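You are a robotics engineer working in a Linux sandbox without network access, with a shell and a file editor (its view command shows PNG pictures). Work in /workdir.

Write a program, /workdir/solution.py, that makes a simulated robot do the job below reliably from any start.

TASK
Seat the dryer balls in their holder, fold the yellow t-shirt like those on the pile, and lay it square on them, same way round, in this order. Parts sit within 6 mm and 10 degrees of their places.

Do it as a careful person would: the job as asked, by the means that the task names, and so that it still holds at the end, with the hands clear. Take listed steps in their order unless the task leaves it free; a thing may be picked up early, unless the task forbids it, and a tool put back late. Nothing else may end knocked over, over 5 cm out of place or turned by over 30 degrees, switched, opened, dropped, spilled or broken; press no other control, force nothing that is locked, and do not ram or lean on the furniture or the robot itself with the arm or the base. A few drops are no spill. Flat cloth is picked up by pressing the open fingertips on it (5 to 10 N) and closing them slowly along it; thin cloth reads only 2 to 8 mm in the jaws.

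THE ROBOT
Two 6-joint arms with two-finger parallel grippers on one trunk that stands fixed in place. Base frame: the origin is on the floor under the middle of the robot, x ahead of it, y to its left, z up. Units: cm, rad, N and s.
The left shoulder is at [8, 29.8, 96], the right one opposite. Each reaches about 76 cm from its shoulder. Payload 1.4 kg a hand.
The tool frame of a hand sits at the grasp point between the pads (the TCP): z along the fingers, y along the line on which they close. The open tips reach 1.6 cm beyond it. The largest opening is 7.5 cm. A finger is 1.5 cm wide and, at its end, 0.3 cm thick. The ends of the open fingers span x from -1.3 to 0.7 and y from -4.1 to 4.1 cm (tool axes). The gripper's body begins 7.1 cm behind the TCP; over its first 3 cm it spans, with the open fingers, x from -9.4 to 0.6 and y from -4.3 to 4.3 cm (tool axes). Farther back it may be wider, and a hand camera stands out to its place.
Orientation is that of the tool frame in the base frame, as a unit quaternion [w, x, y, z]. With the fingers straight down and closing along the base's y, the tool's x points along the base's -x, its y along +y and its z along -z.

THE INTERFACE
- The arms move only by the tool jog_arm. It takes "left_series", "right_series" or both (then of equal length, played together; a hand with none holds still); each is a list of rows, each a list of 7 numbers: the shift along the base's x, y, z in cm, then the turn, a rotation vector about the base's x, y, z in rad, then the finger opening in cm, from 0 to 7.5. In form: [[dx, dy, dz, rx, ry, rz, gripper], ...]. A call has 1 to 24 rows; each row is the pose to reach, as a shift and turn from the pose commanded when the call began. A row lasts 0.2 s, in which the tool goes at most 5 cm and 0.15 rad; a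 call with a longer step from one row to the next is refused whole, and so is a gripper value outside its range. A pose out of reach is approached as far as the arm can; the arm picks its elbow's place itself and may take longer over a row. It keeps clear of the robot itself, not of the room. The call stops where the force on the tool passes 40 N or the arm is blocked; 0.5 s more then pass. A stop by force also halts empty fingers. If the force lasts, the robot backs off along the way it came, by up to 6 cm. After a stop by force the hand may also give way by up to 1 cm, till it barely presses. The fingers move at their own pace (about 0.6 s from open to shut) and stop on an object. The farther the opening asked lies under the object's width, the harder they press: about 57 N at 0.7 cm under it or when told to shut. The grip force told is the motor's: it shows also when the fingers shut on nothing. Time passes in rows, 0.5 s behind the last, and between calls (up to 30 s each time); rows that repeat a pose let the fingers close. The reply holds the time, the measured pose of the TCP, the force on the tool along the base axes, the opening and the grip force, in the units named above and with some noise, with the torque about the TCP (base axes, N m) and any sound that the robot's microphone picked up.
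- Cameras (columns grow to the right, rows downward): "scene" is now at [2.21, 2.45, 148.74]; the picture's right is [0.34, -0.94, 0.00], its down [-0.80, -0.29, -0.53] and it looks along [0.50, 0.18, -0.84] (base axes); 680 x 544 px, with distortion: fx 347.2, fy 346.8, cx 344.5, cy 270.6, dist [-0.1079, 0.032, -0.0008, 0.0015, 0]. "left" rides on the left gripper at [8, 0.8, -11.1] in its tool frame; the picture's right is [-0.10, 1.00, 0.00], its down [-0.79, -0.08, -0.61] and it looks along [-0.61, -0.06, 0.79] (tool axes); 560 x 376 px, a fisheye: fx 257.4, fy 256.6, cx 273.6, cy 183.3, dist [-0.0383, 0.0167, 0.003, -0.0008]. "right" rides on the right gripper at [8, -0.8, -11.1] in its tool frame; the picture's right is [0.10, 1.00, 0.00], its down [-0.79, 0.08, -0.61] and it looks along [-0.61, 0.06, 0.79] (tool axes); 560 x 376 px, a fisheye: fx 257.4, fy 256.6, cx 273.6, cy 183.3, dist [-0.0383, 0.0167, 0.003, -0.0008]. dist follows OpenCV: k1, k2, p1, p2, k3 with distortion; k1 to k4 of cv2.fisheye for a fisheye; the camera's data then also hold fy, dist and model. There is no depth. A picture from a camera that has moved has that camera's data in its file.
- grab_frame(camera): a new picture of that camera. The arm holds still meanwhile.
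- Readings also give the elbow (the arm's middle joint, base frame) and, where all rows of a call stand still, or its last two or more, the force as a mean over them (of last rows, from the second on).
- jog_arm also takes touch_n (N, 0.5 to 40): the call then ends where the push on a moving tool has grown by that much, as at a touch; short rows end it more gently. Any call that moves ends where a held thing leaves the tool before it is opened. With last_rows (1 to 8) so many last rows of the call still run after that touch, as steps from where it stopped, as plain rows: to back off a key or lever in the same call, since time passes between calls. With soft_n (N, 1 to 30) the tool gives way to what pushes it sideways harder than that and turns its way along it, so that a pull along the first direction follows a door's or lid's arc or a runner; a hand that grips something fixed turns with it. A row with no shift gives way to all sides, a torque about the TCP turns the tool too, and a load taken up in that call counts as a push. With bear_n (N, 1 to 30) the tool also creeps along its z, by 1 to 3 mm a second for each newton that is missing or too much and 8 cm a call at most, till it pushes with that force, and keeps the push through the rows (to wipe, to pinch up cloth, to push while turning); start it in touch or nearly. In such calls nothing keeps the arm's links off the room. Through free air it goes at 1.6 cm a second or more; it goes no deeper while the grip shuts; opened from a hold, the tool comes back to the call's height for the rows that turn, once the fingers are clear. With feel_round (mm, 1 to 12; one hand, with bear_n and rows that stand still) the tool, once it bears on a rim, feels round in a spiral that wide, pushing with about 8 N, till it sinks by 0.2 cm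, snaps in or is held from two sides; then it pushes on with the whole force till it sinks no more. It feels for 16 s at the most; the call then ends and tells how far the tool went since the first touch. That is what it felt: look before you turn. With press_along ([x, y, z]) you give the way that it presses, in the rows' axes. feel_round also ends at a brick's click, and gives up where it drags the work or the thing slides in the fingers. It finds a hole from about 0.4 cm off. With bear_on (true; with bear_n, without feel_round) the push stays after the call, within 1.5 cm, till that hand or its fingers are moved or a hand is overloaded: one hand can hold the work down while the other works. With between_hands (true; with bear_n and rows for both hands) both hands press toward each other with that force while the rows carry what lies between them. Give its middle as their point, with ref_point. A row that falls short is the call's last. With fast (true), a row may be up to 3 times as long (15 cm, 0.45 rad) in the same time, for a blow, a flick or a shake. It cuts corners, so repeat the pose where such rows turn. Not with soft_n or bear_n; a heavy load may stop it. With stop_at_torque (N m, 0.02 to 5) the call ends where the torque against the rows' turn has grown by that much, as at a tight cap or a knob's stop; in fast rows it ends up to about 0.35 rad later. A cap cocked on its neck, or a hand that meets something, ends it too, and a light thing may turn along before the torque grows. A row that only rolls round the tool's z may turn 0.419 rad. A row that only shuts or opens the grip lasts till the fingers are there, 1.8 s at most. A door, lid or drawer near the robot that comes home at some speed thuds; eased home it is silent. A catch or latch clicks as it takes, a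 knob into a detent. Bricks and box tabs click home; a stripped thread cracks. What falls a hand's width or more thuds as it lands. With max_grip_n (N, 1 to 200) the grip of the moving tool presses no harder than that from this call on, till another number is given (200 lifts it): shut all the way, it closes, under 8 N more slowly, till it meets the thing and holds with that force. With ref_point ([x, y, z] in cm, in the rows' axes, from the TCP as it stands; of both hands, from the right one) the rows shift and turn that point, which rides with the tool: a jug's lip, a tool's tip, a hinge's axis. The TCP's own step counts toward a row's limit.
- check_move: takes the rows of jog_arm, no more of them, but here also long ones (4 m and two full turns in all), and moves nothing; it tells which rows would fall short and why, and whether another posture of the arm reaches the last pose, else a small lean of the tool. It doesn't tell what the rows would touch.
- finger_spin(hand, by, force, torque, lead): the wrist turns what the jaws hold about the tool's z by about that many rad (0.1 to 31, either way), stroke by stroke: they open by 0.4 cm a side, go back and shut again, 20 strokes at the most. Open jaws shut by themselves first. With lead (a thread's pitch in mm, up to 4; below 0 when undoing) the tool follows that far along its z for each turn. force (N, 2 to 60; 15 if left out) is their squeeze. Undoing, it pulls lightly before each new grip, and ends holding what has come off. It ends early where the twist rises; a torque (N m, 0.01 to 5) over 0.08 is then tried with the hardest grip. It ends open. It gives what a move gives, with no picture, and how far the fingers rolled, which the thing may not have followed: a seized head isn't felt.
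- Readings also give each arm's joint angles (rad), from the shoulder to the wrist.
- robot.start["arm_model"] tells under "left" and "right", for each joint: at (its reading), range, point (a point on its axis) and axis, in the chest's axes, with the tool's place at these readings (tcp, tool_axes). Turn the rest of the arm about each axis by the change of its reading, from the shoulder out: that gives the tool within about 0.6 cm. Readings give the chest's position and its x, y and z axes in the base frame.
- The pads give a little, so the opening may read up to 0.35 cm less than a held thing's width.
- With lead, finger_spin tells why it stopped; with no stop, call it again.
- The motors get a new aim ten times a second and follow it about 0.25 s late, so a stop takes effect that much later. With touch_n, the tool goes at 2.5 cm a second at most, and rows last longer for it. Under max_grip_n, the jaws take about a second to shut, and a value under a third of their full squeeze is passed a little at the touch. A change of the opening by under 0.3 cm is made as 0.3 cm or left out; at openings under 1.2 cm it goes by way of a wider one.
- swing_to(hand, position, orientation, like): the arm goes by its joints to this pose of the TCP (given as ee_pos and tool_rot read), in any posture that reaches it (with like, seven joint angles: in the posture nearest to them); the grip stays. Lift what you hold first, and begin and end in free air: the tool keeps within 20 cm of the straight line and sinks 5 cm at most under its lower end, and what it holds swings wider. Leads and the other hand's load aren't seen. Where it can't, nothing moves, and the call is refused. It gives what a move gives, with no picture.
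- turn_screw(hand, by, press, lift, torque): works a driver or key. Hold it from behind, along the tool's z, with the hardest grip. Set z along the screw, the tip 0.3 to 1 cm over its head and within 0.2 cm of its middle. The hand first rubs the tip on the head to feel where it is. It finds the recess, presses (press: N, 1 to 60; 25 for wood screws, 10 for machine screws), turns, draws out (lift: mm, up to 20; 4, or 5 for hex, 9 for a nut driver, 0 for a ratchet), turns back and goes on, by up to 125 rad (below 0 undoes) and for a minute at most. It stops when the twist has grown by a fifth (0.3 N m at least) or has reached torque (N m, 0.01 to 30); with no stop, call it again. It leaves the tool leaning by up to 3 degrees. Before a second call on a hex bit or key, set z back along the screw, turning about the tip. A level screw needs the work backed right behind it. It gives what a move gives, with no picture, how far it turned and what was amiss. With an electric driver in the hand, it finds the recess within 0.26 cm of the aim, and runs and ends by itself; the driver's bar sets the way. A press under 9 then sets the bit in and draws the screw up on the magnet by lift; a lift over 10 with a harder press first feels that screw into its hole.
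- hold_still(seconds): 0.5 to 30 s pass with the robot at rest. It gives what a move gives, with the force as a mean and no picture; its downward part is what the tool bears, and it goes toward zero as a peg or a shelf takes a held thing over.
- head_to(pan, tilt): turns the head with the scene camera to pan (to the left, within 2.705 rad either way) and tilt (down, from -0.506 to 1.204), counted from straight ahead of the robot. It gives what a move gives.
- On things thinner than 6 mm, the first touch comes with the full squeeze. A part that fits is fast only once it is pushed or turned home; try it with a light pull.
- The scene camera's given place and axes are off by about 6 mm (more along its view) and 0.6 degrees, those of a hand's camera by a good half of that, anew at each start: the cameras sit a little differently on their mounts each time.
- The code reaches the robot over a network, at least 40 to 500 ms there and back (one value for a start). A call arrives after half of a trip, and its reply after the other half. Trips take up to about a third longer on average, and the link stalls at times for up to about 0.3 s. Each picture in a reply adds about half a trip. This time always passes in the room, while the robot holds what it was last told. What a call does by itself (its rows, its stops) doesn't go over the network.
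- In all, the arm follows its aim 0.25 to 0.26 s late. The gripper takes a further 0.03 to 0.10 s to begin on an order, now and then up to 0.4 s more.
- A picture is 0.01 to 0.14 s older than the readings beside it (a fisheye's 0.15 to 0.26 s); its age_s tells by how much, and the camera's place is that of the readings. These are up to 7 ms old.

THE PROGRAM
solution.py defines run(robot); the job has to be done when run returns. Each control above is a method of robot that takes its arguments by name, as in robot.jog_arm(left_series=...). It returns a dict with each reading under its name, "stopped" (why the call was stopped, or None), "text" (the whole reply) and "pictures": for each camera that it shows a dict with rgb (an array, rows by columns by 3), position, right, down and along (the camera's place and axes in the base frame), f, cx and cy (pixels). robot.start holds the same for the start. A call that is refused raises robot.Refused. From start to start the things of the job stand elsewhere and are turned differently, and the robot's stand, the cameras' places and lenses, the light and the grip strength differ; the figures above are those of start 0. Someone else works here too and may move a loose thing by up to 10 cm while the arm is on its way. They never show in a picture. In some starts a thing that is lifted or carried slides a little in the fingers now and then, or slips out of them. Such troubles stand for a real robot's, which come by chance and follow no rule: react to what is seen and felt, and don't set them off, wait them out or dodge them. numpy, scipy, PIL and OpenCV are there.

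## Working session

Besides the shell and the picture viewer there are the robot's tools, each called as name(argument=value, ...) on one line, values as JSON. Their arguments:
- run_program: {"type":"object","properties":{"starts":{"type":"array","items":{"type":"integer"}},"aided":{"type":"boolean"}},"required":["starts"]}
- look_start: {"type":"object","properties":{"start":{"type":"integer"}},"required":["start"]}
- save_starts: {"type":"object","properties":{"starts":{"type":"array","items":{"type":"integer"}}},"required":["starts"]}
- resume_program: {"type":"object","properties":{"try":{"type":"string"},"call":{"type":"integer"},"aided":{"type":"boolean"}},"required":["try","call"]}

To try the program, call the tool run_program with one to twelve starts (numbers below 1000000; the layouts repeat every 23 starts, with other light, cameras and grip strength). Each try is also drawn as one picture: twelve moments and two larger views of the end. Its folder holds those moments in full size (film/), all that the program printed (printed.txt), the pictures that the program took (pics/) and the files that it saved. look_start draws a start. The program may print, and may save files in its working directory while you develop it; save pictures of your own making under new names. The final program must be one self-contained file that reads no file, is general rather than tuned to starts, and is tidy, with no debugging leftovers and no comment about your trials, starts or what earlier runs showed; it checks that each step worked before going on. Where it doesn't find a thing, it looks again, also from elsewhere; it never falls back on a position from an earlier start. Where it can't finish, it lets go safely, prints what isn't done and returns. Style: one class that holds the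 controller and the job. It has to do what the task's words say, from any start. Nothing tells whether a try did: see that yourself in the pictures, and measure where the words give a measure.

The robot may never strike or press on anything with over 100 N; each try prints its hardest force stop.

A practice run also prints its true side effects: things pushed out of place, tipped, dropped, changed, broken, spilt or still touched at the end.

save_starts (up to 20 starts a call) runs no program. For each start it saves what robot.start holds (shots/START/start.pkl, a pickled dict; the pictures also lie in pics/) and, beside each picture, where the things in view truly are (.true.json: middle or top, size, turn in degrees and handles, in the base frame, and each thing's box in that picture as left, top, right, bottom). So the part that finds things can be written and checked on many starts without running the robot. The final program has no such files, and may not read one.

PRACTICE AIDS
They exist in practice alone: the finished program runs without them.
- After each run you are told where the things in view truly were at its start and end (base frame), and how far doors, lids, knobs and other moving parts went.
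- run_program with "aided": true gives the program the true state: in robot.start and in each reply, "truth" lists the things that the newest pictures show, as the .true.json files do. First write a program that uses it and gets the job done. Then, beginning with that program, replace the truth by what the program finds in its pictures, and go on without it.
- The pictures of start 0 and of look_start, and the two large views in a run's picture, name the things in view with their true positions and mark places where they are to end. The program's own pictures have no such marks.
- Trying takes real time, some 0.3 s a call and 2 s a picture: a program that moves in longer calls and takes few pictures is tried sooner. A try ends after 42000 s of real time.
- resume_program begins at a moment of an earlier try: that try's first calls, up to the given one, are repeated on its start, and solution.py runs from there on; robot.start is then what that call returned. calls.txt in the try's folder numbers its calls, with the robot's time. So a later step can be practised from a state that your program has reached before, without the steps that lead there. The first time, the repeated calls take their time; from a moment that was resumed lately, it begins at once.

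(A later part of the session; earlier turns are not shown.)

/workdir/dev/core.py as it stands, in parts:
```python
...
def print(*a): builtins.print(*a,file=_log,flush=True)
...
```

```bash
cd /workdir && cat > dev/pinches.py <<'E'
import re,sys,glob,numpy as np
num=r'-?\d+\.?\d*(?:e-?\d+)?'
R=[]
for pat in sys.argv[1:]:
  for d in sorted(glob.glob(f'/workdir/runs/{pat}*')):
    kind=None
    for l in open(d+'/log.txt'):
        l=l.replace('np.float64','')
        if l.startswith('LAY'): h=float(re.findall(num,l)[-1]); kind='S1' if h==9.5 else 'S2' if h==19.5 else 'S3'
        for k in ('SLEEVE','CORNER','HALF','DRAG','CARRY'):
            if l.startswith(k): kind=k
        if l.startswith('  stance'): st=[list(map(int,m)) for m in re.findall(r'\((-?\d+), (\d+), (\d+)\)',l)]; i=0
        if l.startswith('  closed'):
            hand=l.split()[1]; v=list(map(float,re.findall(num,l))); s=st[min(i,len(st)-1)]; i+=1
            r=np.hypot(v[1]-6,v[2]-(30 if hand=='left' else -30))
            if v[-1]<3: R.append((kind,hand,s[0],s[1],r,v[3],v[4],v[5],v[6],v[7],d[-12:]))
for key,name in ((lambda r:r[0]+' '+r[1],'kind'),(lambda r:r[3],'tilt')):
    print(name,{k:f'{sum(r[9]<.08 for r in R if key(r)==k)}/{sum(1 for r in R if key(r)==k)}' for k in sorted({key(r) for r in R})})
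for r in R:
    if r[9]<.08: print(r[10],r[0],r[1],'yaw',r[2],'tilt',r[3],'r',round(r[4]),'z',r[5],'F',r[6:9])
E
python3 dev/pinches.py 025 030
```

```text
kind {'CORNER left': '4/10', 'CORNER right': '4/10', 'DRAG right': '0/4', 'HALF left': '20/24', 'HALF right': '8/24', 'S1 left': '4/20', 'S1 right': '2/20', 'S2 left': '1/15', 'S2 right': '2/15', 'S3 left': '2/15', 'S3 right': '0/15', 'SLEEVE left': '0/13', 'SLEEVE right': '0/11'}
tilt {0: '2/77', 10: '0/10', 20: '4/16', 28: '21/45', 36: '9/20', 43: '11/28'}
025_start232 S3 left yaw -75 tilt 28 r 57 z 74.8 F (0.2, -0.6, 3.5)
025_start232 S3 left yaw -75 tilt 28 r 57 z 74.8 F (-1.5, 0.9, 3.2)
025_start232 HALF left yaw -80 tilt 28 r 42 z 73.4 F (0.0, -0.3, -0.1)
025_start232 HALF left yaw -80 tilt 28 r 41 z 69.5 F (-0.3, -0.9, 1.0)
025_start232 HALF left yaw -80 tilt 28 r 40 z 69.8 F (-1.0, 0.0, -0.1)
025_start232 HALF right yaw 80 tilt 28 r 26 z 69.2 F (1.0, 0.0, -1.9)
025_start233 HALF left yaw -80 tilt 28 r 38 z 75.0 F (0.2, 1.0, 6.7)
025_start233 HALF right yaw 80 tilt 36 r 31 z 73.2 F (-0.7, -0.4, -0.3)
025_start240 CORNER left yaw -45 tilt 20 r 54 z 74.7 F (2.7, 0.1, 2.4)
025_start240 CORNER left yaw -45 tilt 20 r 54 z 74.7 F (-1.7, 0.0, 2.9)
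025_start240 CORNER left yaw -45 tilt 20 r 55 z 74.7 F (0.1, -0.3, 4.3)
025_start240 CORNER right yaw 45 tilt 36 r 61 z 74.4 F (-2.3, -0.7, 1.3)
025_start240 CORNER right yaw 45 tilt 36 r 62 z 74.4 F (0.6, 0.2, 2.0)
025_start240 CORNER right yaw 45 tilt 36 r 63 z 74.4 F (-0.2, -0.7, 2.3)
025_start240 CORNER right yaw 45 tilt 43 r 64 z 74.4 F (-0.1, 0.2, 1.5)
025_start246 CORNER left yaw -42 tilt 36 r 61 z 74.7 F (-2.4, 0.0, 1.8)
025_start249 HALF left yaw -80 tilt 28 r 37 z 75.0 F (-0.1, 1.4, 8.2)
025_start249 HALF right yaw 80 tilt 28 r 33 z 74.3 F (-2.5, -3.3, 11.4)
025_start249 HALF left yaw -80 tilt 28 r 37 z 75.0 F (0.4, 0.8, 5.8)
025_start249 HALF right yaw 80 tilt 28 r 33 z 74.3 F (-1.4, -3.8, 11.8)
025_start249 HALF left yaw -80 tilt 28 r 37 z 74.9 F (-0.7, 1.7, 6.6)
025_start249 HALF right yaw 80 tilt 28 r 33 z 74.3 F (-1.2, -3.1, 10.6)
030_start253 HALF left yaw -80 tilt 43 r 32 z 74.8 F (0.1, 1.5, 4.1)
030_start253 HALF left yaw -80 tilt 43 r 32 z 74.8 F (1.0, 0.6, 3.5)
030_start253 HALF left yaw -80 tilt 36 r 33 z 74.9 F (0.0, 1.4, 5.7)
030_start253 HALF left yaw -80 tilt 43 r 32 z 74.8 F (0.0, 0.6, 5.6)
030_start255 S1 left yaw -30 tilt 43 r 47 z 74.8 F (-8.0, 5.3, 13.3)
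030_start255 S1 left yaw -30 tilt 43 r 49 z 74.8 F (-7.2, 3.9, 12.6)
030_start255 S1 left yaw -30 tilt 43 r 47 z 74.8 F (-7.1, 4.0, 12.8)
030_start255 S1 left yaw -30 tilt 43 r 48 z 74.8 F (-7.1, 3.6, 10.8)
030_start257 HALF left yaw -80 tilt 36 r 46 z 75.9 F (0.2, 0.9, 3.0)
030_start257 HALF left yaw -80 tilt 28 r 48 z 75.7 F (-0.4, 0.9, 4.5)
030_start257 HALF left yaw -80 tilt 28 r 48 z 75.8 F (-0.3, 1.7, 5.8)
030_start257 HALF left yaw -80 tilt 28 r 48 z 75.7 F (0.3, 1.6, 4.3)
030_start257 HALF left yaw -80 tilt 28 r 49 z 75.7 F (0.2, 1.0, 5.8)
030_start262 S2 right yaw 45 tilt 20 r 51 z 74.0 F (1.6, 0.3, -0.1)
030_start262 HALF left yaw -110 tilt 43 r 51 z 76.1 F (0.4, 0.7, 4.8)
030_start263 S2 left yaw -45 tilt 0 r 15 z 89.4 F (-0.1, 0.1, 1.1)
030_start263 S2 right yaw 45 tilt 0 r 39 z 88.0 F (-0.8, 0.6, 0.1)
030_start269 HALF left yaw -80 tilt 28 r 35 z 74.3 F (-2.2, 2.9, 9.8)
030_start269 HALF right yaw 80 tilt 28 r 31 z 75.4 F (-0.3, -1.0, 8.7)
030_start269 HALF left yaw -80 tilt 28 r 36 z 74.4 F (-1.6, 0.7, 5.7)
030_start269 HALF right yaw 80 tilt 36 r 31 z 76.0 F (0.0, -1.2, 4.5)
030_start269 HALF left yaw -80 tilt 28 r 35 z 74.3 F (-2.8, 4.2, 13.5)
030_start269 HALF right yaw 80 tilt 36 r 32 z 76.0 F (0.4, -0.8, 7.0)
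030_start273 S1 right yaw 90 tilt 43 r 32 z 74.4 F (-0.3, -0.4, 5.1)
030_start273 S1 right yaw 90 tilt 43 r 32 z 74.4 F (-1.4, -1.9, 6.2)
```

```bash
cd /workdir; ls; ls src dev; wc -l src/*; cat build.py; cat src/a_head.py
```

```text
build.py
dev
pics
runs
shots
solution.py
src
src_v1
start0
dev:
__pycache__
base.py
big.py
cam.py
core.py
data.py
e1.py
e10.py
e11.py
e12.py
e13.py
e14.py
e15.py
e16.py
e2.py
e3.py
e4.py
e5.py
e6.py
e7.py
e8.py
e9.py
ed.py
lanes.py
layouts.py
lib.py
log.sh
mock.py
mock2.py
pinches.py
roll.py
shadow.py
sheet.py
stage.py
t1.py
t2.py
tops.py
tv.py

src:
a_head.py
b_move.py
c_see.py
d_job.py
  244 src/a_head.py
  254 src/b_move.py
  326 src/c_see.py
  425 src/d_job.py
 1249 total
"""build.py [final|trial.py]"""
import sys
s=''.join(open(f'/workdir/src/{n}.py').read() for n in ('a_head','b_move','c_see','d_job')).replace('\n\nclass Laundry','\n\n\nclass Laundry').replace('\n\n\n\nclass','\n\n\nclass')
if sys.argv[1:]==['final']: s=''.join(l for l in s.splitlines(True) if not l.rstrip().endswith('#DBG'))
elif sys.argv[1:]: s+='\n'+open(sys.argv[1]).read()
open('/workdir/solution.py','w').write(s)
"""Seat the dryer balls, fold the yellow t-shirt and lay it on the pile.

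Lengths are in cm and angles in degrees. Things are located with the scene camera; just before a
hand takes or sets down something, its own camera tells how far its readings are off at that place.
A hand's position is that of the middle of its fingertips.
"""
import itertools
from types import SimpleNamespace
import os, time, builtins  #DBG

import cv2
import numpy as np
from scipy import ndimage
from scipy.spatial.transform import Rotation as Rot

HANDS = ('left', 'right')
SIDE = {'left': 1, 'right': -1}
UP = np.array([0., 0., 1.])
TIP = np.array([-0.3, 0., 1.6])  # middle of the fingertips, tool axes
DOWN = Rot.from_matrix(np.diag([-1., 1., -1.]))
# Outer corners of the gripper's body and of its camera, from the fingertips.
BULK = np.array([[10, 0, -11.5], [-9.1, 4.3, -8.7], [-9.1, -4.3, -8.7], [0.9, 4.3, -8.7], [0.9, -4.3, -8.7]])
JOINT_RANGES = np.array([[-2.58, 3.01], [-1.53, 2.05], [0.035, 3.05],
                         [-1.535, 1.535], [0.035, 3.10], [-2.059, 2.059]])
HEAD_TILT = 0.95
# How far below a touch to aim for a press of some 6 N, by the distance from the shoulder.
PRESS_DEPTH = ((32, 46, 58, 63), (0.9, 1.3, 2.1, 2.6))

TABLE, TABLE_DEPTH = 74.0, 52.0
BALL_RADIUS, BALL_Z, SEATED_Z = 2.42, TABLE + 2.35, TABLE + 2.9
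HOLDER_HALF, HOLDER_TOP = (10.0, 3.6), TABLE + 2.1
CUPS, CUP_RADIUS = np.array([[-6.4, 0], [0, 0], [6.4, 0]]), 2.55
BALL_GRIP, BALL_TO_TIP = 4.0, np.array([0, 0, 0.9])
PILE_TOP = TABLE + 4.1
# Half the outline of a folded shirt, from the collar round to the fold.
FOLDED_OUTLINE = [(8.9, 0), (9.3, 4.4), (8.3, 6), (7.2, 8), (5.8, 8.7), (2, 8.6), (-3, 8.2),
                  (-7.8, 8.2), (-8.8, 6.8), (-9.4, 3), (-9.6, 0)]
SHIRT_WIDTH, SHIRT_LENGTH, SHIRT_AREA = 28.0, 37.5, 1095.0
DRAWBAR = 13.0  # from the hand to where a half-lifted folded shirt drags
FOLD_LINE = np.array([8.1, 8.3])  # from the shirt's middle to a side's fold, at the hem and at the sleeve
PIVOT = 18.0  # from the hand to the point about which it swings a folded shirt that lies
OVERLAP = 2.0  # of the collar beyond the hem in a folded shirt
np.set_printoptions(precision=1, suppress=True, linewidth=170)  #DBG
_log = open('log.txt', 'a') if '_start' in os.getcwd() else None  #DBG
def note(*a): builtins.print(*[round(float(x), 2) if isinstance(x, (float, np.floating)) else x for x in a], file=_log, flush=True)  #DBG


def vec(*values):
    return np.array(values, float)


def at(point, z):
    return vec(point[0], point[1], z)


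def level(points, z):
    """Points of the plane, raised to the height z."""
    return np.concatenate([points, np.broadcast_to(z, points.shape[:-1])[..., None]], -1)


def norm(v):
    return np.linalg.norm(v, axis=-1)


def unit(v):
    return v / np.maximum(norm(v), 1e-9)[..., None]


def perp(u):
    return vec(-u[1], u[0])


def heading(u):
    return np.degrees(np.arctan2(u[1], u[0]))


def toward(angle):
    return vec(np.cos(np.radians(angle)), np.sin(np.radians(angle)))


def wrap(angle):
    return (angle + 180) % 360 - 180


def grid(half, step):
    """Offsets that fill a square, one a row."""
    line = np.arange(-half, half + step / 2, step)
    return np.stack(np.meshgrid(line, line), -1).reshape(-1, 2)


def placed(points, centre, yaw):
    """Points given along and across a thing, in the base frame."""
    u = toward(yaw)
    return centre + np.asarray(points, float) @ np.array([u, perp(u)])


def about_z(angle):
    return Rot.from_euler('z', angle, degrees=True)


def leaning(tilt, direction):
    """The turn that swings a hanging tool's tips out in the given direction."""
    return Rot.from_rotvec(at(-perp(toward(direction)), 0) * np.radians(tilt))


def orient(yaw, tilt=0.0):
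    """Fingers down, closing across the direction yaw and tilted out along it."""
    return leaning(tilt, yaw) * about_z(yaw) * DOWN


def tilt_of(rot):
    return np.degrees(np.arccos(np.clip(-rot.apply(UP)[2], -1, 1)))


def shoulder(hand):
    return vec(6, 30 * SIDE[hand], 96)


def azimuth(hand, point):
    return heading(point[:2] - shoulder(hand)[:2])


def distance(hand, points):
    return norm(points[..., :2] - shoulder(hand)[:2])


def posture(hand, tip, rot):
    """The arm's margin to its limits (below zero: out of reach) and points along its body."""
    upper, fore = 26.4, 25.224
    axes, side, origin = rot.as_matrix(), SIDE[hand], shoulder(hand)
    wrist = tip - axes @ (TIP + vec(4.4, 0, 16.63)) - origin
    out = unit(at(wrist, 0))
    across, z = at(perp(out), 0), axes[:, 2]
    pitch = np.arctan2(-z[2], z @ out)
    pitch += 2 * np.pi * (pitch < -2.0)
    radius, height = wrist @ out - 2 - 7.4 * np.cos(pitch), wrist[2] + 7.4 * np.sin(pitch)
    span = np.hypot(radius, height)
    if span > upper + fore - 0.05:
        return -1, None
    bend = np.arccos(np.clip((span ** 2 - upper ** 2 - fore ** 2) / (2 * upper * fore), -1, 1))
    lift = np.arctan2(radius, height) - np.arctan2(fore * np.sin(bend), upper + fore * np.cos(bend))
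    zero = np.cross(across, UP * np.sin(pitch) - out * np.cos(pitch))
    joints = vec(-side * np.arctan2(out[1], out[0]), lift, bend + 0.2402,
                 pitch - lift - bend - 0.2402 + np.pi / 2,
                 np.pi / 2 + side * np.arcsin(np.clip(z @ across, -1, 1)),
                 -side * np.arctan2(np.cross(zero, -axes[:, 0]) @ z, -zero @ axes[:, 0]))
    margin = min(np.min(joints - JOINT_RANGES[:, 0]), np.min(JOINT_RANGES[:, 1] - joints),
                 (upper + fore - span) / 25)
    elbow = origin + out * (2 + upper * np.sin(lift)) + UP * upper * np.cos(lift)
    forearm = origin + out * (2 + radius) + UP * height - elbow
    body = [elbow + forearm * k for k in (0.25, 0.5, 0.75, 1)] + [origin + wrist]
    body += [tip + axes @ k for k in ([-4, 0, -12], [5, 0, -13], [-4, 0, -17])]
    return margin, np.array(body)


def within_reach(hand, tip, rot):
    """The orientation, tilted away from the shoulder as little as reach needs; else None."""
    best, found = 0.03, None
    for tilt in range(0, 110, 3):
        tilted = leaning(tilt, azimuth(hand, tip)) * rot
        margin = posture(hand, tip, tilted)[0]
        if margin > 0.1:
            return tilted
        if margin > best + 0.004:
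            best, found = margin, tilted
    return found


def project(picture, points):
    """Pixel positions of points in the base frame."""
    rays = np.asarray(points, float) - picture['position']
    x, y, z = (rays @ picture[axis] for axis in ('right', 'down', 'along'))
    k = picture['dist']
    if picture['model'] == 'fisheye':
        radius = np.maximum(np.hypot(x, y), 1e-9)
        angle = np.arctan2(radius, z)
        scale = angle * np.polyval([k[3], k[2], k[1], k[0], 1], angle ** 2) / radius
        u, v = x * scale, y * scale
    else:
        x, y = x / np.maximum(z, 1e-3), y / np.maximum(z, 1e-3)
        r2 = x * x + y * y
        scale = np.polyval([k[4], k[1], k[0], 1], r2)
        u = x * scale + 2 * k[2] * x * y + k[3] * (r2 + 2 * x * x)
        v = y * scale + k[2] * (r2 + 2 * y * y) + 2 * k[3] * x * y
    return np.stack([u * picture['f'] + picture['cx'], v * picture['fy'] + picture['cy']], -1)


def sample(picture, layer, points):
    """What a layer of the picture holds where the points appear; NaN outside the picture."""
    pixels = project(picture, points)
    flat = pixels.reshape(-1, 2).astype(np.float32)
    padded = np.resize(flat, (len(flat) // 1000 + 1, 1000, 2))
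    values = cv2.remap(picture[layer], padded, None, cv2.INTER_LINEAR, borderValue=(np.nan,) * 4)
    depth = picture[layer].shape[2:]
    return values.reshape(-1, *depth)[:len(flat)].reshape(*pixels.shape[:-1], *depth)


def develop(picture, hidden=None):
    """Adds colour layers, taken relative to the table's grey so that the light drops out."""
    log = np.log(cv2.GaussianBlur(picture['rgb'].astype(np.float32), (0, 0), 0.6) + 6)
    colour = np.dstack([log[..., 0] - log[..., 1], log[..., 1] - log[..., 2], log[..., 1]])
    grey = (abs(colour[..., 0] - 0.05) < 0.2) & (abs(colour[..., 1] - 0.1) < 0.25)
    if grey.any():
        grey &= colour[..., 2] >= np.percentile(colour[..., 2][grey], 60)
        colour -= np.median(colour[grey], 0)
    red, yellow, _ = np.moveaxis(colour, -1, 0)
    layers = {
        'colour': colour,
        'yellow': (yellow > 0.4) & (red < 0.65 * yellow) & (red > -0.1),
        'wood': np.clip((red - 0.06) / 0.16, 0, 1) * (yellow < 1.5 * red) * (yellow > 0.35 * red),
        'red': np.clip((red - 0.15) / 0.4, 0, 1) * (yellow < 0.4 * red)}
    for name, layer in layers.items():
        layers[name] = layer.astype(np.float32)
        if hidden is not None:
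            layers[name][hidden] = np.nan
    return {**picture, **layers}


def from_above(picture, layer, low, high, z, step):
    """A layer redrawn as seen from above on the level z, and the place of each of its cells."""
    xy = np.stack(np.meshgrid(np.arange(low[0], high[0], step), np.arange(low[1], high[1], step),
                              indexing='ij'), -1)
    return sample(picture, layer, level(xy, z)), xy


def towing_path(start, first, goal, last, allowed):
    """Points and headings for a hand that tows a thing, turning it from heading first to last.

    The thing's tail follows a curve, as wide as the points that are allowed to the hand permit.
    """
    t = np.linspace(0, 1, 400)[:, None]
    begin, end = start - DRAWBAR * toward(first), goal - DRAWBAR * toward(last)
    for bend in np.array([0.4, 0.32, 0.24, 0.17, 0.1, 0.05]) * norm(end - begin):
        tail = ((1 - t) ** 3 * begin + 3 * t * (1 - t) ** 2 * (begin + 0.2 * norm(end - begin) * toward(first))
                + 3 * t * t * (1 - t) * (end - bend * toward(last)) + t ** 3 * end)
        ahead = unit(np.gradient(tail, axis=0))
        points = tail + DRAWBAR * ahead
        if allowed(points).all():
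            break
    gone = np.r_[0, np.cumsum(norm(np.diff(points, axis=0)))]
    picks = np.searchsorted(gone, np.linspace(0, gone[-1] - 1e-6, 11))
    note('  tow bend', bend, 'ok', allowed(points).all(), 'len', gone[-1], 'max x', points[:, 0].max(), 'r', distance('right', points).max())  #DBG
    return points[picks], heading(ahead[picks].T), gone[picks]
```

```bash
cd /workdir; cat src/b_move.py
```

```text
class LaundryJob:
    """The robot's controller and the job it does."""

    def __init__(self, robot):
        self.robot, self.now = robot, robot.start
        self.aim = {hand: (self.tip(hand), self.rot(hand), min(self.opening(hand), 7.5)) for hand in HANDS}
        self.sag = {hand: np.zeros(3) for hand in HANDS}  # reading less command
        self.shift = {}  # for each hand: reading less place in the scene picture
        self.wide = set()  # hands that rest far out to the side
        self.obstacles = np.empty((0, 3))
        self.scene = self.edge = self.holder = self.pile = self.shirt = self.lane = self.hem = self.front = None
        self.t0 = time.time()  #DBG

    # ------------------------------------------------------------------ moving

    def rot(self, hand):
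        return Rot.from_quat(np.roll(self.now[hand + '_tool_rot'], -1))

    def tip(self, hand):
        return self.now[hand + '_ee_pos'] + self.rot(hand).apply(TIP)

    def opening(self, hand):
        return self.now[hand + '_opening']

    def shift_of(self, hand):
        """The hand's known offset from the scene picture, or else the other hand's."""
        return self.shift.get(hand, next(iter(self.shift.values()), np.zeros(2)))

    def learn_shift(self, hand, seen):
        self.shift[hand] = 0.4 * self.shift.get(hand, seen) + 0.6 * seen

    def series(self, poses):
        """The rows of jog_arm for each hand's poses."""
        rows = {}
        for hand, path in poses.items():
            origin = self.aim[hand][0] - self.aim[hand][1].apply(TIP)
            rows[hand + '_series'] = [
                np.r_[tip - rot.apply(TIP) - origin, (rot * self.aim[hand][1].inv()).as_rotvec(), grip].tolist()
                for tip, rot, grip in path]
        return rows

    def steps(self, paths, speed):
        """The way points, cut into steps that fit a row and keep the hands in time."""
        poses = {hand: [self.aim[hand]] for hand in paths}
        for stage in zip(*paths.values()):
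            legs, count = {}, 1
            for hand, (tip, rot, grip, *pace) in zip(paths, stage):
                start = poses[hand][-1]
                way = np.zeros(3) if tip is None else tip - self.sag[hand] - start[0]
                turn = np.zeros(3) if rot is None else (rot * start[1].inv()).as_rotvec()
                legs[hand] = start, way, turn, start[2] if grip is None else grip
                count = max(count, int(np.ceil(max(norm(way) / min(speed, *pace, 4.7), norm(turn) / 0.14))))
            for hand, (start, way, turn, grip) in legs.items():
                poses[hand] += [(start[0] + way * k, Rot.from_rotvec(turn * k) * start[1], grip)
                                for k in np.arange(1, count + 1) / count]
        return {hand: path[1:] for hand, path in poses.items()}

    def move(self, paths, speed=4.7, free=True):
        """Takes the hands through their way points (tip, rot, opening[, speed]); None keeps a value.

        free tells that the hands end in the air. Returns False if they ran into something.
        """
        poses = self.steps(paths, speed)
        while any(poses.values()):
            part = {hand: path[:24] for hand, path in poses.items()}
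            self.now = self.robot.jog_arm(**self.series(part))
            done, stopped = len(part[next(iter(part))]), self.now['stopped']
            if stopped:
                done = 1 + np.argmin(sum(norm([pose[0] for pose in path] - self.tip(hand))
                                         for hand, path in part.items()))
            self.aim.update({hand: path[done - 1] for hand, path in part.items()})
            poses = {hand: path[done:] for hand, path in poses.items()}
            if stopped or any('reach' in key for key in self.now):
                note('  STOPPED', self.now['t'], stopped, [(k, v) for k, v in self.now.items() if 'reach' in k], [self.tip(h) for h in paths])  #DBG
                for hand in paths:
                    self.aim[hand] = (self.tip(hand) - self.sag[hand], self.rot(hand), self.aim[hand][2])
                if stopped and 'left the' not in stopped:
                    return False
                poses = self.steps({hand: [(tip + self.sag[hand], rot, grip) for tip, rot, grip in path]
                                    for hand, path in poses.items()}, 4.7)
        for hand in paths if free else ():
            tip, rot, grip = self.aim[hand]
            self.sag[hand] = self.tip(hand) - tip
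            if (self.rot(hand) * rot.inv()).magnitude() > 0.1:
                note('  ROT OFF', hand, (self.rot(hand) * rot.inv()).magnitude())  #DBG
                self.aim[hand] = (tip, self.rot(hand), grip)
        return True

    @staticmethod
    def pose(hand, tip, rot, opening=None, *speed):
        """A way point whose orientation is tilted further where reach needs it."""
        tilted = within_reach(hand, tip, rot) if posture(hand, tip, rot)[0] < 0.03 else None
        return (tip, rot if tilted is None else tilted, opening, *speed)

    def travel(self, hand, tip, rot, opening=None, start=None):
        """Two way points to a pose in the air, such that the wrist does not turn through its stop."""
        ends = [start or self.aim[hand], (tip, rot)]
        middle = (ends[0][0] + tip) / 2
        middle[2] = max(middle[2], min(max(ends[0][0][2], tip[2]), 90))
        turns = [(about_z(-azimuth(hand, end[0])) * end[1] * DOWN.inv()).as_rotvec() for end in ends]
        halfway = about_z(azimuth(hand, middle)) * Rot.from_rotvec(np.mean(turns, 0)) * DOWN
        return [self.pose(hand, middle, halfway), self.pose(hand, tip, rot, opening)]

    def park(self, *hands):
        """Lifts the hands and takes them out of the scene camera's way."""
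        paths = {}
        for hand in hands:
            rest = vec(12, 48 * SIDE[hand], 100) if hand in self.wide else vec(19, 42 * SIDE[hand], 100)
            if norm(self.tip(hand) - rest) > 3:
                lifted = self.pose(hand, at(self.tip(hand), max(self.tip(hand)[2], 86)), self.aim[hand][1])
                paths[hand] = [lifted] + self.travel(hand, rest, orient(azimuth(hand, rest), 9), start=lifted)
        if paths:
            self.move(paths)

    def headroom(self, tip, rot):
        """How far the gripper's body and camera stay above the table and what stands on it."""
        corners = tip + rot.apply(BULK)
        near = norm(corners[:, None, :2] - self.obstacles[:, :2]) < 3
        return np.min(corners[:, 2] - np.max(near * self.obstacles[:, 2], axis=1, initial=TABLE))

    def clear_pose(self, hand, tip, rot, *speed):
        """A way point that is in reach, raised where the gripper's bulk needs it."""
        rise = max(0, 1.2 - self.headroom(*self.pose(hand, tip, rot)[:2]))
        return self.pose(hand, tip + rise * UP, rot, None, *speed)

    def stances(self, hand, tips, yaw, turns, span, lean):
        """Ways to hold a hand along the tips, each as cost, orientations and points on the arm.

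        tips[1] is where it takes hold; turns tells how the held thing has turned at each tip.
        """
        found = []
        for swing, tilt in itertools.product(range(-span, span + 1, 15), (0, 10, 20, 28, 36, 43)):
            first = orient(yaw + swing, tilt)
            margin = posture(hand, tips[1], first)[0]
            if margin < 0.04:
                continue
            rots = [first if k == 1 else within_reach(hand, tip, turn * first)
                    for k, (tip, turn) in enumerate(zip(tips, turns))]
            if all(rot is not None for rot in rots):
                cost = abs(swing) + 0.7 * abs(tilt - lean) + 300 * max(0, 0.1 - margin)
                cost += 40 * max(0, 1.2 - min(map(self.headroom, tips, rots)))
                found.append((cost, rots, np.array([posture(hand, *pose)[1] for pose in zip(tips, rots)])))
        return found

    def choose_stance(self, tips, yaws, turns, span, lean=0):
        """The best orientations along each hand's tips that are in reach and keep the arms apart."""
        ranked = []
        for choice in itertools.product(*(self.stances(h, tips[h], yaws[h], turns, span, lean) for h in tips)):
            gap = norm(choice[0][2][:, :, None] - choice[1][2][:, None]).min() if len(choice) == 2 else 99
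            ranked.append((sum(stance[0] for stance in choice) + 15 * max(0, 17 - gap), gap, choice))
        narrowest = 0
        for cost, gap, choice in sorted(ranked, key=lambda entry: entry[0]):
            if gap < narrowest:
                continue
            rots = {hand: stance[1] for hand, stance in zip(tips, choice)}
            ways = {h: [*self.travel(h, tips[h][0], rots[h][0]), *zip(tips[h][1:], rots[h][1:])] for h in tips}
            rows = self.series({h: [(*pose[:2], 4) for pose in way] for h, way in ways.items()})
            verdict = self.robot.check_move(**rows)['text']
            if 'short' not in verdict:
                note('  stance', [(round(heading(-r[1].apply([1, 0, 0]))), round(tilt_of(r[1])), round(tilt_of(r[-2]))) for r in rots.values()], 'gap', gap, 'cost', cost)  #DBG
                return rots
            note('   refused, gap', gap, 'cost', cost, verdict[:300])  #DBG
            narrowest = gap + 0.7 if len(choice) == 2 else 0
        note('  NO STANCE', [t[1] for t in tips.values()])  #DBG
        return None

    # ------------------------------------------------------------------ handling cloth

    def touch_down(self, targets):
        """Lowers the hands to their targets, and further, until each lags behind: it touches."""
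        targets = dict(targets)
        self.move({hand: [(target + 1.4 * UP, None, None, 1.5), (target, None, None, 0.7)]
                   for hand, target in targets.items()}, free=False)
        for _ in range(4):
            hovering = [hand for hand in targets if self.tip(hand)[2] - targets[hand][2] < 0.5]
            if not hovering:
                break
            targets.update({hand: targets[hand] - 0.8 * UP for hand in hovering})
            self.move({hand: [(targets[hand], None, None, 0.7)] for hand in hovering}, free=False)
        return targets

    def pinch(self, spots, tips, rots, width):
        """Presses the open fingertips on the cloth at the spots and closes them along it.

        Returns by how much each hand had to be moved from its planned tip to get there.
        """
        tilts = {hand: tilt_of(rots[hand][1]) for hand in spots}
        self.move({hand: self.travel(hand, tips[hand][0], rots[hand][0], width)
                   + [(tips[hand][1] + (3 + 0.03 * tilts[hand]) * UP, rots[hand][1], width, 3.5)]
                   for hand in spots})
        targets = self.touch_down({hand: tips[hand][1] + (0.03 * tilts[hand] - 0.6) * UP for hand in spots})
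        paths, offsets = {}, {}
        for hand, spot in spots.items():
            seen = self.seen_shift(hand)
            if seen is not None and tilts[hand] < 15:
                self.learn_shift(hand, seen)
            lowest_corner = 0.6 * min(1, tilts[hand] / 20) * unit(rots[hand][1].apply(UP)[:2])
            goal = lowest_corner + (tips[hand][1][:2] if seen is None else spot[:2] + seen)
            offsets[hand] = at(goal - tips[hand][1][:2], 0)
            skid = 0.015 * tilts[hand] * toward(azimuth(hand, goal))
            touch = at(targets[hand][:2] + goal - skid - self.tip(hand)[:2], self.tip(hand)[2])
            note('  touch', hand, self.tip(hand), 'target', targets[hand], 'goal', goal, self.now[hand + '_contact_force'])  #DBG
            pressed = touch - np.interp(distance(hand, goal), *PRESS_DEPTH) * UP
            paths[hand] = [(at(targets[hand], touch[2] + 1.2), None, None), (touch + 1.2 * UP, None, None, 1),
                           (touch + 0.4 * UP, None, None), (pressed + 0.3 * UP, None, None, 0.8)]
            closing = [gap for gap in width - 0.8 * np.arange(1, 4) if gap > 1.2] + [0, 0, 0]
            paths[hand] += [(pressed - 0.2 * (k % 2) * UP, None, gap) for k, gap in enumerate(closing)]
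        self.move(paths, free=False)
        for hand in spots: note('  closed', hand, self.now['t'], self.tip(hand), self.now[hand + '_contact_force'], self.opening(hand))  #DBG
        return offsets

    def holds_cloth(self, hands):
        return min(map(self.opening, hands)) > 0.08

    def grasp(self, routes, yaws, turns=None, width=3.5, span=30, lean=0):
        """Pinches the cloth at the start of each hand's route.

        Returns each hand's poses along the rest of its route, or None if the cloth was not caught.
        """
        tips = {hand: np.array([route[0] + 8 * UP, *route, route[-1] + 7 * UP]) + at(self.shift_of(hand), 0)
                for hand, route in routes.items()}
        turns = turns or [Rot.identity()] * len(routes[next(iter(routes))])
        rots = self.choose_stance(tips, yaws, [turns[0], *turns, turns[-1]], span, lean)
        if rots is None:
            return None
        offsets = self.pinch({hand: route[0] for hand, route in routes.items()}, tips, rots, width)
        if not self.holds_cloth(routes):
            self.release(routes)
            return None
        return {hand: list(zip(tips[hand][2:-1] + offsets[hand], rots[hand][2:-1])) for hand in routes}

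    def draw(self, poses, first, last, speed, offset=(0, 0)):
        """Takes the cloth through a slice of the poses, moved by the offset; tells if it is still held."""
        paths = {hand: [self.clear_pose(hand, tip + at(offset, 0), rot) for tip, rot in path[first:last]]
                 for hand, path in poses.items()}
        for path in paths.values() if last is None else ():
            path[-1] += (0.7 * speed,)
        held = self.move(paths, speed, free=False) and self.holds_cloth(poses)
        note('  drawn', held, self.now['t'], [(self.tip(h), self.opening(h), self.now[h + '_contact_force']) for h in poses])  #DBG
        return held

    def release(self, hands, away=None):
        """Lets go of the cloth and parks the hands; away is the way each of them leaves."""
        paths = {}
        for hand in hands:
            tip, rot = self.aim[hand][0] + self.sag[hand], self.aim[hand][1]
            tip[2] = max(tip[2], self.tip(hand)[2] - 0.2)
            aside = at(away[hand], 0) if away else 0
            paths[hand] = [(tip + 0.2 * k * UP, None, 3.5) for k in (1, 2, 3)]
            paths[hand] += [self.pose(hand, tip + rise * UP + aside, rot, None, pace)
                            for rise, pace in ((2, 2), (7, 3.5))]
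        self.move(paths)
        self.park(*hands)
```

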